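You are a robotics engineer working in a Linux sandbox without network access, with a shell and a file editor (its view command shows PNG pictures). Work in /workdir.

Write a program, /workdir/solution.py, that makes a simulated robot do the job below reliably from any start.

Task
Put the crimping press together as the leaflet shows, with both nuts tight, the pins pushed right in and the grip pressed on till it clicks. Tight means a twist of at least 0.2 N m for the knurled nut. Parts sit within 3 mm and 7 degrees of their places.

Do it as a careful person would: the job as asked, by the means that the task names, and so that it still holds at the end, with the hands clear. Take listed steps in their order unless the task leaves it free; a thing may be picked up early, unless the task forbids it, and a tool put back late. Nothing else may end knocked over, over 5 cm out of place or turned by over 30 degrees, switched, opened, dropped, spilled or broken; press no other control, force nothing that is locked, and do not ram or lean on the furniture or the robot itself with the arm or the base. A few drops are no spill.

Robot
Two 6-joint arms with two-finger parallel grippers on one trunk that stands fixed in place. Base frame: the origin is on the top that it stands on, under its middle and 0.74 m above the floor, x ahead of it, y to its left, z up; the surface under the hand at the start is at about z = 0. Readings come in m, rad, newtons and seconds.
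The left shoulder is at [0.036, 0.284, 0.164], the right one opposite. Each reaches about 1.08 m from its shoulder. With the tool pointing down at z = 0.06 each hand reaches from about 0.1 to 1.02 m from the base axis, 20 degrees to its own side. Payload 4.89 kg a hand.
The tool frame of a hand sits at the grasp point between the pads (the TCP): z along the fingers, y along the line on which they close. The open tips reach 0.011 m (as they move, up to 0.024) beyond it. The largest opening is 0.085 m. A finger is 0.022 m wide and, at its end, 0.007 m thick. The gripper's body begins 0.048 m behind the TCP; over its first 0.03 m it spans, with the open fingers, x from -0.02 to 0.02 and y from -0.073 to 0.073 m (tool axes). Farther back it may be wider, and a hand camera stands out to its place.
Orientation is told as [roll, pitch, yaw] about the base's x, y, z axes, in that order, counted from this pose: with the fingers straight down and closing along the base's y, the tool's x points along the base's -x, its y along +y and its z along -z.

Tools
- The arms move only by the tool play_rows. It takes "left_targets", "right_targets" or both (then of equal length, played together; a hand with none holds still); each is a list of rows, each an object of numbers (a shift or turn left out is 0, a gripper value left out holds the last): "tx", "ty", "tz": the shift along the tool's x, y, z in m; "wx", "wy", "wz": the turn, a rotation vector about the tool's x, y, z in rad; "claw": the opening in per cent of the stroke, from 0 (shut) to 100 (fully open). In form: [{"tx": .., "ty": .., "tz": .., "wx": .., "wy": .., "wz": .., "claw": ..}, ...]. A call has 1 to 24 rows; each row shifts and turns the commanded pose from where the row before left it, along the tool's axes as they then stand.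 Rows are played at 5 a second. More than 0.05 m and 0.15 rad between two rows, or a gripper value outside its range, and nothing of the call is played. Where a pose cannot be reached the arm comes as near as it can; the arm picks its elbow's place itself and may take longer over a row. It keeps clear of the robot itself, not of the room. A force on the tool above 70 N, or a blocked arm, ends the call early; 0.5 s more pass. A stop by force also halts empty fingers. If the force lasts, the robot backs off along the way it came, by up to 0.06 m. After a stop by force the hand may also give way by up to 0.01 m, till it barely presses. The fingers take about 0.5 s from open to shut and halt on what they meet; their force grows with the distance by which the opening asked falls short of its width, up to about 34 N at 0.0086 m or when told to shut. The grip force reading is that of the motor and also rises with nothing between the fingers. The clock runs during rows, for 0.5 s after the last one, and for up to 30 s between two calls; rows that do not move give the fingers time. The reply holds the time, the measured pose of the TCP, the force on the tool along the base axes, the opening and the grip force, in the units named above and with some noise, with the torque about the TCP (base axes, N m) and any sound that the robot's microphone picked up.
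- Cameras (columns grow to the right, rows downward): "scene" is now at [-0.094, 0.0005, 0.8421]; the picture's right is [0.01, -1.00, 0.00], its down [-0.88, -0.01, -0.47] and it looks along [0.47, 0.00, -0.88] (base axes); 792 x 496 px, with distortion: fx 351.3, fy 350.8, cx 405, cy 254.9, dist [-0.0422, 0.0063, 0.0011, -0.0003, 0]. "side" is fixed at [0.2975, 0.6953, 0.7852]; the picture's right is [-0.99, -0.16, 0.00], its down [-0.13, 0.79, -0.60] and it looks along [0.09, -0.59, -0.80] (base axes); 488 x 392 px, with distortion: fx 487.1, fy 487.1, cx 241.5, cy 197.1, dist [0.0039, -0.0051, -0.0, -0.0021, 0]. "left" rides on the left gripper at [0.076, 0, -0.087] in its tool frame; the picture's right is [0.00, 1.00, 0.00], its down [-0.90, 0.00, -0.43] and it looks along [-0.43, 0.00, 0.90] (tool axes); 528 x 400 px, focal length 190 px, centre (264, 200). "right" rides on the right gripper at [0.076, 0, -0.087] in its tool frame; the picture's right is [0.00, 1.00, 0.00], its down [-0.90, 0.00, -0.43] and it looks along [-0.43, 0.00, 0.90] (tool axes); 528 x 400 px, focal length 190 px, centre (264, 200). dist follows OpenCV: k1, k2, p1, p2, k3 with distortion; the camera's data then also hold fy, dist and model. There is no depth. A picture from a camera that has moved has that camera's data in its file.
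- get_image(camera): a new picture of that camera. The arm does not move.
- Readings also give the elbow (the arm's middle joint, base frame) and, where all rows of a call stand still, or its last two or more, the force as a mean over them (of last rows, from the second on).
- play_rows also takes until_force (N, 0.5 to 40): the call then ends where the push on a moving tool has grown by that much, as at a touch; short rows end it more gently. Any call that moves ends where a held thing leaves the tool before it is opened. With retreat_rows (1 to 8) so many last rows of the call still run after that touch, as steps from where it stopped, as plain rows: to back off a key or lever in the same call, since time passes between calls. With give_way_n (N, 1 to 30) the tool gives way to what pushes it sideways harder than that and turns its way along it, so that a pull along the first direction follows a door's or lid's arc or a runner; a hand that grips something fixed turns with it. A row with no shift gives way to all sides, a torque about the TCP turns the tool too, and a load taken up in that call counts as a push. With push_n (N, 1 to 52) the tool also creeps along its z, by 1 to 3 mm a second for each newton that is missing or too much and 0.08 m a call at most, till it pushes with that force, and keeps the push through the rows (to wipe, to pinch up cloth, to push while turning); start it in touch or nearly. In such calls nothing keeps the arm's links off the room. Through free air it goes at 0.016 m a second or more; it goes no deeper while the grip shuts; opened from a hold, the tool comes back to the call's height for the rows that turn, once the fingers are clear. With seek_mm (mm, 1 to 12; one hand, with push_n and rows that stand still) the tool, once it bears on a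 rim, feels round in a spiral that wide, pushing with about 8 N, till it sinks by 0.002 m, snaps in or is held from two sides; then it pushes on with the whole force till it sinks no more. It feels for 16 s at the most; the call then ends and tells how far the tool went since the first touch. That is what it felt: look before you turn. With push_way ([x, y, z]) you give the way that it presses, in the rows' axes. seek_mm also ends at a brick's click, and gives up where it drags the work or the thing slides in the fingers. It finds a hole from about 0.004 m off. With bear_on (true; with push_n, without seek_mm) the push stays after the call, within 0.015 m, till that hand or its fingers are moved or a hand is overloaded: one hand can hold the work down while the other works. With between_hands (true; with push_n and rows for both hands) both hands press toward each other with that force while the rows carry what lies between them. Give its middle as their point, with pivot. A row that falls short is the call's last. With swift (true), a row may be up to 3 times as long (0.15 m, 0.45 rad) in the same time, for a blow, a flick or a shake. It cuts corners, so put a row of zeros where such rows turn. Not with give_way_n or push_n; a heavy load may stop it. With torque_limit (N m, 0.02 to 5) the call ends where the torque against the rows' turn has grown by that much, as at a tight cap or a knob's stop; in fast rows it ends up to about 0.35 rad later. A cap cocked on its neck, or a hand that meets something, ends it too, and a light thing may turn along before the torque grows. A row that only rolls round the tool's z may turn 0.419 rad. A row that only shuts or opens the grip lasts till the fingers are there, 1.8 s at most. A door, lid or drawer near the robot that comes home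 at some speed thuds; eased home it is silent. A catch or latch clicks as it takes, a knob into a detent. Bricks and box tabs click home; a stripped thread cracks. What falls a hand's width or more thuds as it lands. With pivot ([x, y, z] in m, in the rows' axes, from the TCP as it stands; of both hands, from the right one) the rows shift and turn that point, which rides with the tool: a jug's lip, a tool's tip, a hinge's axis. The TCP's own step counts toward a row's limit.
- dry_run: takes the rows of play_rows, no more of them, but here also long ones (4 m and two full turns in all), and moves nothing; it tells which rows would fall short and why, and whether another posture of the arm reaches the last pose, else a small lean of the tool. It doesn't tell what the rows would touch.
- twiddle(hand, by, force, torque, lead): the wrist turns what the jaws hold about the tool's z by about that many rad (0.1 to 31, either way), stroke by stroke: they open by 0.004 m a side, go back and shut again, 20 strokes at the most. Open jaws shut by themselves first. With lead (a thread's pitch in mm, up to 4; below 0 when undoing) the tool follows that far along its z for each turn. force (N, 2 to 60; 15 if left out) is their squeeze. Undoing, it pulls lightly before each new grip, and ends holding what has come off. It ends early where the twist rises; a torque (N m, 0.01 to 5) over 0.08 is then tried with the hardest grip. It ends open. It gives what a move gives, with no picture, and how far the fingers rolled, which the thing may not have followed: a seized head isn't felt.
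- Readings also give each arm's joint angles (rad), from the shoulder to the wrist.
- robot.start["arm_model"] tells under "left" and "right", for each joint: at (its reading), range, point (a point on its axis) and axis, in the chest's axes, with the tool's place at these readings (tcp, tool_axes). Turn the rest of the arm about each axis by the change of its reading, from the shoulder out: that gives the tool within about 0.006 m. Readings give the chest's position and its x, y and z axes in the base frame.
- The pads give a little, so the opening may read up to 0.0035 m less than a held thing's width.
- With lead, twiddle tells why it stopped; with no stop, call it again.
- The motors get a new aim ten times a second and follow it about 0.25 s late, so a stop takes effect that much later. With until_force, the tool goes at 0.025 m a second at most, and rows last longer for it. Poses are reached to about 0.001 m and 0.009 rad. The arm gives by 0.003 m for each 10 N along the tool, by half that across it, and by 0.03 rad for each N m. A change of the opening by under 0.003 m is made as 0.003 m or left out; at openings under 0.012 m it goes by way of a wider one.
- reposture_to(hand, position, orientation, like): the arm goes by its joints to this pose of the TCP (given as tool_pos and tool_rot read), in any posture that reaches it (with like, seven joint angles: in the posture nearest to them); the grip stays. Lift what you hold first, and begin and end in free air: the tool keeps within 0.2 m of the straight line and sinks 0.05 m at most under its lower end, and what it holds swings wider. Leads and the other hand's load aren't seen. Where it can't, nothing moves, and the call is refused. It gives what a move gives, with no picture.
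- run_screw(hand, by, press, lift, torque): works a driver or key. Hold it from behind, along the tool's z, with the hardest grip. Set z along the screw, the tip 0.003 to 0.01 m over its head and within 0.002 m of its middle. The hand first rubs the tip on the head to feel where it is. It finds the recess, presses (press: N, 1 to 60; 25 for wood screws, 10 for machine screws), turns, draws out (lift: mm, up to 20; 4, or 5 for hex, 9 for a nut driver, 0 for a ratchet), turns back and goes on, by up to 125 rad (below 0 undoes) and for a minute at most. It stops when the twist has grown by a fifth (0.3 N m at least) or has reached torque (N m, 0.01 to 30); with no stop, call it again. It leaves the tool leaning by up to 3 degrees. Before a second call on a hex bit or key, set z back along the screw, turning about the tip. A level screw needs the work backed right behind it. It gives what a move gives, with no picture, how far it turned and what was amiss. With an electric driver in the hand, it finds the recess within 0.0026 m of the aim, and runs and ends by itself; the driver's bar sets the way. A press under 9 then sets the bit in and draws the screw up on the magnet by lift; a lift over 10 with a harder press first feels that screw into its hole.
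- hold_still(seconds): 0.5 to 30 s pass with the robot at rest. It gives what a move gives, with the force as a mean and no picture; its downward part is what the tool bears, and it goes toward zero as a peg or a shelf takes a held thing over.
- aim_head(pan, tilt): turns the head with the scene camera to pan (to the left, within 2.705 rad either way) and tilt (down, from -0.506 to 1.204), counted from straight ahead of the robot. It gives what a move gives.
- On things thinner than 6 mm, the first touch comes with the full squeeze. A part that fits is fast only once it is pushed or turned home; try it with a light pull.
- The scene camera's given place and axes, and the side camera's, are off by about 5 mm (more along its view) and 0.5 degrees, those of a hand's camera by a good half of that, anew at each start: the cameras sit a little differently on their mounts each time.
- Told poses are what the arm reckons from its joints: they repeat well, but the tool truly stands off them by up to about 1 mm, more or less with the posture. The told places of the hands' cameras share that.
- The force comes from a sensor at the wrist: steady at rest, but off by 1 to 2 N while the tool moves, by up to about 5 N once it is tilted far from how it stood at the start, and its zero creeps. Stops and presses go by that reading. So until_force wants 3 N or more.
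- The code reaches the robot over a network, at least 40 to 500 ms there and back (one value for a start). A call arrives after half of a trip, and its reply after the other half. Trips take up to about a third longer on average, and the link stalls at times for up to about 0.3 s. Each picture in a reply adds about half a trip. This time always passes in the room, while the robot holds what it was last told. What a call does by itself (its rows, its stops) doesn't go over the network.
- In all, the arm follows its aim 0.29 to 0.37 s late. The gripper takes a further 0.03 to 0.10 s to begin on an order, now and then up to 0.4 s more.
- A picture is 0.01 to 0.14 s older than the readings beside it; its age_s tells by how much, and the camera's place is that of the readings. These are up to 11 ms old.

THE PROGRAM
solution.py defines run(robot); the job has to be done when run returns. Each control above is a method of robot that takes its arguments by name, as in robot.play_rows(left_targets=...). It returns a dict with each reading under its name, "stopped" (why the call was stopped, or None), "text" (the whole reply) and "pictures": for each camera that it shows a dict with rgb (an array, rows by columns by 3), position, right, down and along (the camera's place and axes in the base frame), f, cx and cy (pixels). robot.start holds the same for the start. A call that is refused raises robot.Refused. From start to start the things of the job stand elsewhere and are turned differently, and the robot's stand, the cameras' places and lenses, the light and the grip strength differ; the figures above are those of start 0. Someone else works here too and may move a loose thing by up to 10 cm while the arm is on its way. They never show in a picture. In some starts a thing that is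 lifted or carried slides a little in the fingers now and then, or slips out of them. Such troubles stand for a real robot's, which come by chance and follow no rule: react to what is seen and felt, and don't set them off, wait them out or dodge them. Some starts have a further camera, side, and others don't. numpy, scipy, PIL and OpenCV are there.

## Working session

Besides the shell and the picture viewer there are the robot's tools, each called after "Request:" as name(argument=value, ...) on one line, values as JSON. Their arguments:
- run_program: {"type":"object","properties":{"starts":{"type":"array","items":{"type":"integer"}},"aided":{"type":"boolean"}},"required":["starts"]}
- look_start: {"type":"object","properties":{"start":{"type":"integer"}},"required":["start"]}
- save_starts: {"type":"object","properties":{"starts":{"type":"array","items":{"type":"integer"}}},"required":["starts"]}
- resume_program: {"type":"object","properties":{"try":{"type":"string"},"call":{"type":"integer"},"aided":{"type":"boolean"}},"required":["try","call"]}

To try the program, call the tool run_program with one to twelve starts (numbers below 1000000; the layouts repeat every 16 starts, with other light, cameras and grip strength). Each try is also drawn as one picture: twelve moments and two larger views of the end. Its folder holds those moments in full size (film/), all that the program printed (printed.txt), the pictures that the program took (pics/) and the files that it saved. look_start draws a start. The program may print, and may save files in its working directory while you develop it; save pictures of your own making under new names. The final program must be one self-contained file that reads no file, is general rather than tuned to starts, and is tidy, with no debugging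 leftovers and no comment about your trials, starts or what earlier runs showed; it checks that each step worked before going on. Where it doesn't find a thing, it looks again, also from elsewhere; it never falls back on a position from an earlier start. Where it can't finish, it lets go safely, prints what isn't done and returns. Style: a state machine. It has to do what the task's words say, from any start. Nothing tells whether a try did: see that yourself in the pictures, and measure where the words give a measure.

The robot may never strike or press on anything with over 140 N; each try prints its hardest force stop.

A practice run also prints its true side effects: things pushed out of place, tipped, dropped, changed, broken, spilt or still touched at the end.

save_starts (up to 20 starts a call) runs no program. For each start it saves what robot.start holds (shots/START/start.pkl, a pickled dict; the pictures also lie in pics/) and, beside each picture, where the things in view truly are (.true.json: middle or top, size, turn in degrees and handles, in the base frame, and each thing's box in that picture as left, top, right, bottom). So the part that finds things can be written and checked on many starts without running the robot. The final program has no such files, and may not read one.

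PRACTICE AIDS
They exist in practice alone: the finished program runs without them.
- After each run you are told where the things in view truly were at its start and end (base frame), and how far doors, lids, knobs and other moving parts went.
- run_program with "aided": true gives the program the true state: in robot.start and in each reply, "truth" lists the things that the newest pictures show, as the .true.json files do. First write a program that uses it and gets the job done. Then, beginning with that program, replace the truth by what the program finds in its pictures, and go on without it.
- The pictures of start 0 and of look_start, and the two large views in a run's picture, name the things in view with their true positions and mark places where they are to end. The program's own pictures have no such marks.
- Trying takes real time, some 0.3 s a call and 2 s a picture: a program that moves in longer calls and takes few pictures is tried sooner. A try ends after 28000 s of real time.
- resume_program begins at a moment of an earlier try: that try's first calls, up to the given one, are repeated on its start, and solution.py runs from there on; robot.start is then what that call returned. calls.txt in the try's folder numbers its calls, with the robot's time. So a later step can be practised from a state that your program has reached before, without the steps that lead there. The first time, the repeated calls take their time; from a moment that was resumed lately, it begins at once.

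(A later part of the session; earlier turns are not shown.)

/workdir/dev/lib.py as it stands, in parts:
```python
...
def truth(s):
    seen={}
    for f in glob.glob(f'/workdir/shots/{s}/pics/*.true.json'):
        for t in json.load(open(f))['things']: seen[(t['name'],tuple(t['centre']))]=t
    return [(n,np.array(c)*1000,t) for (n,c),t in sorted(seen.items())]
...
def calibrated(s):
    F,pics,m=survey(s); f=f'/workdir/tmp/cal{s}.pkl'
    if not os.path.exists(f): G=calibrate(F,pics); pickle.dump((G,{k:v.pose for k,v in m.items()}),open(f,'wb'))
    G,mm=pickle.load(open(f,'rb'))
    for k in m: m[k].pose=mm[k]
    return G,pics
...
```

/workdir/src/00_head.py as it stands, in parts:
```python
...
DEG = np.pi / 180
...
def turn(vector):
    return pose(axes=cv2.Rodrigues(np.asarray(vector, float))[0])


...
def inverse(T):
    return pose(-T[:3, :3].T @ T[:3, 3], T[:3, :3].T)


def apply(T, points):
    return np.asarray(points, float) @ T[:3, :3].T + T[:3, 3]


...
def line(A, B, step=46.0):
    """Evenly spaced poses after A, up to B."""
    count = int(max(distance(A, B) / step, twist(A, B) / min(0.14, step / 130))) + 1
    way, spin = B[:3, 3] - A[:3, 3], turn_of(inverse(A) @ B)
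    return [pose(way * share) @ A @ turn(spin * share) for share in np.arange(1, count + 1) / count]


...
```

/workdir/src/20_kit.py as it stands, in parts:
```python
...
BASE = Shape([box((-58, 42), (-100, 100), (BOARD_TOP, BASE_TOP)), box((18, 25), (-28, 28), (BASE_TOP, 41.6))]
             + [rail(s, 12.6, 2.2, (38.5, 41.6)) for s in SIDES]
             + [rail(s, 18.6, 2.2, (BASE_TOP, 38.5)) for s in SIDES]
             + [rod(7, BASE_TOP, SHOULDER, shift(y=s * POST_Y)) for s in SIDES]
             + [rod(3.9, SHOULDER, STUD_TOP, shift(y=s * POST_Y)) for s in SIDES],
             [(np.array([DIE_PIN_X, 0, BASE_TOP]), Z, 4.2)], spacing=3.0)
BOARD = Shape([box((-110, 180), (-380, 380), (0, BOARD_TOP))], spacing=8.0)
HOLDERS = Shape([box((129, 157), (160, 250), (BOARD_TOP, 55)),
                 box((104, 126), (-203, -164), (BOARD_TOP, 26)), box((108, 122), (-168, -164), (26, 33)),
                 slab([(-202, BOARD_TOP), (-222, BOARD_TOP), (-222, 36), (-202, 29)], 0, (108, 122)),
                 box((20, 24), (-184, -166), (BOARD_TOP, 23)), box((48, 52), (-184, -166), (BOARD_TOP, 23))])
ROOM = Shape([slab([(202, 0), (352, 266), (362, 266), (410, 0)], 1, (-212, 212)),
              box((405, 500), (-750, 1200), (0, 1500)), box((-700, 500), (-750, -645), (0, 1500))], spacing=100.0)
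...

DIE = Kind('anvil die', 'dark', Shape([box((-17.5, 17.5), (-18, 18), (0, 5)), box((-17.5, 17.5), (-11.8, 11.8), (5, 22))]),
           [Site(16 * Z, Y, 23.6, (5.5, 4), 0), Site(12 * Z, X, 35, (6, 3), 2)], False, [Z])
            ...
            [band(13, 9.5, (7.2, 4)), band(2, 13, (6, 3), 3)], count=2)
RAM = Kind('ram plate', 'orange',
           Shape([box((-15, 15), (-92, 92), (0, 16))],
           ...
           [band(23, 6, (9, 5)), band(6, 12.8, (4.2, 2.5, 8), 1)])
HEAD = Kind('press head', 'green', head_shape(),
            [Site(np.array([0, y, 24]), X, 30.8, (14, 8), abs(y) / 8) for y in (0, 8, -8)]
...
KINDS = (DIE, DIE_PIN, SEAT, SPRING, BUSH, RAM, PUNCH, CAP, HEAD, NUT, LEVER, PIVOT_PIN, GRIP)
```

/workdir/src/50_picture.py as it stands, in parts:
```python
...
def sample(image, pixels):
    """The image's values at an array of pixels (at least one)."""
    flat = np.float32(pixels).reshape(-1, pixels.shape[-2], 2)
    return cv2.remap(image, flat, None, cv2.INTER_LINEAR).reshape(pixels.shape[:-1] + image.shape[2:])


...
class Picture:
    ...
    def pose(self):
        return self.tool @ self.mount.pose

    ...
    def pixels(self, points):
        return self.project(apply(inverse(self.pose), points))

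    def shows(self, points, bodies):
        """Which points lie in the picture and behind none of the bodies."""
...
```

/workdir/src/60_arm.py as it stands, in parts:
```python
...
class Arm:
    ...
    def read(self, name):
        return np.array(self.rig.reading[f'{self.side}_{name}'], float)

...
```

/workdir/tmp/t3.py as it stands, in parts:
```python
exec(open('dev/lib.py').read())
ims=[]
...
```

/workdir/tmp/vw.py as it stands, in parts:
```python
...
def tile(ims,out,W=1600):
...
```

View /workdir/tmp/a.png

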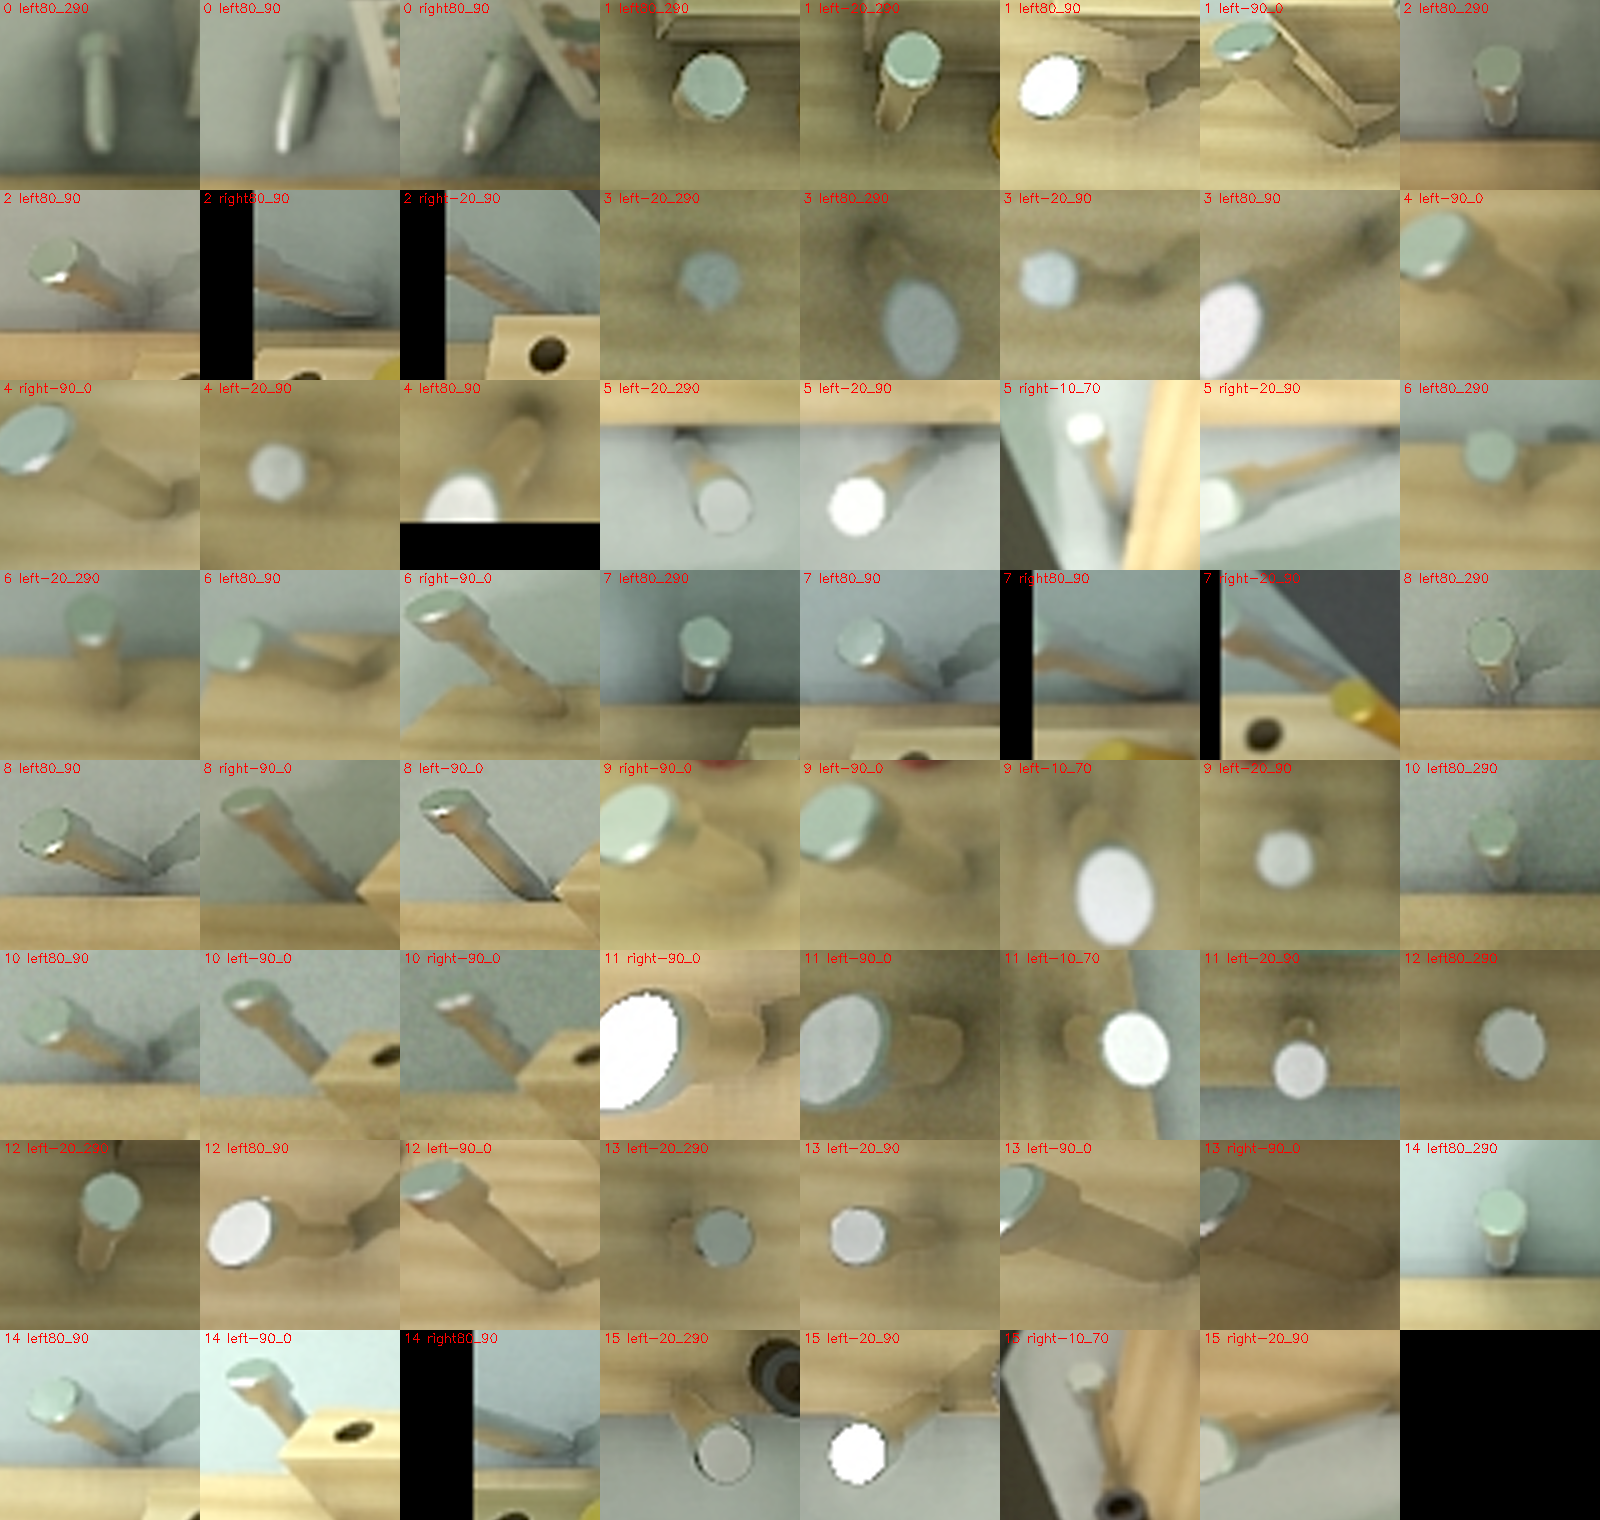

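```bash
cd /workdir && cat > tmp/t4.py <<'E'
exec(open('dev/lib.py').read())
K={k.name:k for k in KINDS}
data={}
def sil(p,shape,T,er=0):
    m=np.zeros(p.rgb.shape[:2],np.uint8)
    for c in shape.pieces:
        cv2.fillConvexPoly(m,cv2.convexHull(np.round(p.pixels(apply(T,c))*8).astype(np.int32)),1,shift=3)
    return cv2.erode(m,np.ones((3,3),np.uint8),iterations=er) if er else m
def tpose(n,c,t):
    k=K[n]; off={'ram plate':90,'press head':90,'anvil die':0}.get(n,0)
    return pose(c)@turn(Z*(t['yaw']+off)*DEG)@pose(-k.shape.middle)
rng=np.random.default_rng(0)
for s in range(16):
    G,pics=calibrated(s); tr=truth(s)
    bodies=[(BASE,G),(HOLDERS,G),(ROOM,G)]
    things=[(K[n].shape,tpose(n,c,t)) for n,c,t in tr]
    for side in ('left','right'):
        ps=[p for p in pics if p.name.startswith(side)]
        ref=[]
        for p in ps:
            p.log=np.log(cv2.GaussianBlur(p.rgb.astype(np.float32),(0,0),0.7)+6)
            pts=apply(G,np.c_[rng.uniform(-105,175,600),rng.uniform(-375,375,600),np.full(600,9)])
            pts=pts[p.shows(pts,bodies+things)]; p.board=sample(p.log,p.pixels(pts)); ref.append(p.board)
        ref=np.median(np.vstack(ref),0)
        print(s,side,np.exp(ref).round(),[round(float(np.median(p.board[:,1])-ref[1]),2) for p in ps])
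        for p in ps:
            lum=np.median(p.board,0)-ref; r=ref+lum.mean()
            data.setdefault('board',[]).append(p.board-r)
            pts=apply(G,np.c_[rng.uniform(-250,260,600),rng.uniform(-470,470,600),np.full(600,0)])
            l=apply(inverse(G),pts); pts=pts[((l[:,0]<-115)|(l[:,0]>190)|(abs(l[:,1])>390))&(np.hypot(pts[:,0]-60,abs(pts[:,1])-420)>200)]
            pts=pts[p.shows(pts,bodies+things+[(BOARD,G)])]
            if len(pts): data.setdefault('table',[]).append(sample(p.log,p.pixels(pts))-r)
            for (n,c,t),b in zip(tr,things):
                if t['tilt']==0 and np.linalg.norm(p.pose[:3,3]-c)<380 and p.shows(apply(b[1],b[0].corners),bodies+[x for x in things if x is not b]).all():
                    data.setdefault(n,[]).append(p.log[sil(p,*b,1)>0]-r)
data={k:np.vstack(v) for k,v in data.items()}
pickle.dump(data,open('tmp/col.pkl','wb'))
ims=[]
for n,v in data.items():
    a,b,l=v[:,0]-v[:,1],v[:,1]-v[:,2],v.mean(1)
    for (u,ur),(w,wr),lab in (((a,(-1.2,1.8)),(b,(-1,2)),'rg/gb'),((a+b,(-1.5,1.5)),(l,(-2,1)),'rb/l')):
        h=np.histogram2d(w,u,100,[wr,ur])[0][::-1]; h=np.log1p(h/h.sum()*2e4); im=cv2.resize(cv2.applyColorMap((255*h/h.max()).astype(np.uint8),cv2.COLORMAP_VIRIDIS),(260,260),interpolation=0)
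        for g in np.arange(-2,2,0.5):
            x=int((g-ur[0])/3*260); y=int((wr[1]-g)/3*260); cc=(255,255,255) if g==0 else (110,110,110); cv2.line(im,(x,0),(x,259),cc); cv2.line(im,(0,y),(259,y),cc)
        cv2.putText(im,n+' '+lab,(3,12),0,0.45,(0,255,255),1); ims.append(im)
tile(ims,'tmp/a.png',1600)
E
python3 tmp/t4.py
```

```text
0 left [152. 131.  81.] [0.02, -0.05, -0.0, 0.08, -0.13, 0.01]
0 right [154. 132.  79.] [-0.04, 0.05, 0.03, -0.06, -0.05, 0.07]
1 left [170. 157. 102.] [0.01, 0.0, 0.01, 0.06, -0.04, -0.03]
1 right [168. 148.  93.] [0.1, 0.02, 0.01, -0.03, 0.02, -0.08]
2 left [143. 118.  74.] [-0.05, 0.11, 0.02, 0.02, -0.07, -0.03]
2 right [152. 133.  87.] [-0.04, -0.01, 0.02, -0.03, 0.11, -0.0]
3 left [127. 119.  81.] [0.02, 0.12, 0.01, 0.03, -0.11, -0.13]
3 right [141. 134.  93.] [0.02, 0.11, 0.02, -0.04, -0.03, -0.07]
4 left [156. 140.  89.] [0.03, 0.02, 0.0, 0.05, -0.1, -0.05]
4 right [160. 147. 101.] [-0.0, -0.05, 0.12, -0.03, 0.05, -0.07]
5 left [176. 157. 100.] [0.01, -0.02, 0.02, 0.06, -0.07, -0.04]
5 right [207. 184. 121.] [0.06, 0.02, 0.0, 0.07, -0.01, -0.15]
6 left [141. 126.  81.] [0.1, -0.01, -0.02, 0.01, -0.04, -0.04]
6 right [159. 141.  92.] [0.0, 0.02, -0.02, 0.03, -0.03, 0.01]
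7 left [136. 126.  86.] [0.05, -0.02, 0.01, 0.01, -0.02, -0.0]
7 right [151. 140.  98.] [0.11, -0.03, -0.01, -0.0, -0.0, 0.01]
8 left [146. 126.  79.] [0.0, 0.09, 0.04, -0.02, -0.11, -0.02]
8 right [152. 129.  79.] [0.02, 0.0, -0.04, 0.09, 0.02, -0.08]
9 left [149. 137.  87.] [-0.08, 0.05, 0.04, 0.11, -0.15, -0.02]
9 right [192. 175. 110.] [0.01, 0.05, 0.07, -0.02, -0.09, -0.04]
10 left [139. 124.  78.] [0.04, -0.05, 0.01, 0.04, -0.07, -0.02]
10 right [153. 136.  87.] [-0.06, 0.05, 0.04, 0.02, -0.05, -0.04]
11 left [143. 130.  85.] [0.04, 0.09, -0.03, 0.03, 0.05, -0.08]
11 right [182. 162. 104.] [-0.03, 0.02, 0.06, -0.01, 0.01, -0.05]
12 left [150. 131.  87.] [0.03, -0.07, 0.04, -0.01, -0.08, 0.05]
12 right [160. 142.  95.] [0.02, -0.08, -0.01, 0.17, -0.0, -0.01]
13 left [131. 117.  78.] [0.11, 0.02, 0.04, -0.03, -0.15, 0.02]
13 right [93. 79. 49.] [-0.07, -0.03, -0.04, 0.07, 0.01, 0.07]
14 left [185. 172. 116.] [0.04, 0.05, -0.03, -0.03, -0.07, 0.02]
14 right [159. 150. 103.] [0.04, 0.05, -0.03, -0.04, -0.06, -0.0]
15 left [151. 134.  83.] [0.04, -0.07, 0.1, 0.04, -0.13, -0.05]
15 right [164. 140.  86.] [0.06, -0.01, 0.01, -0.02, -0.05, -0.01]
```

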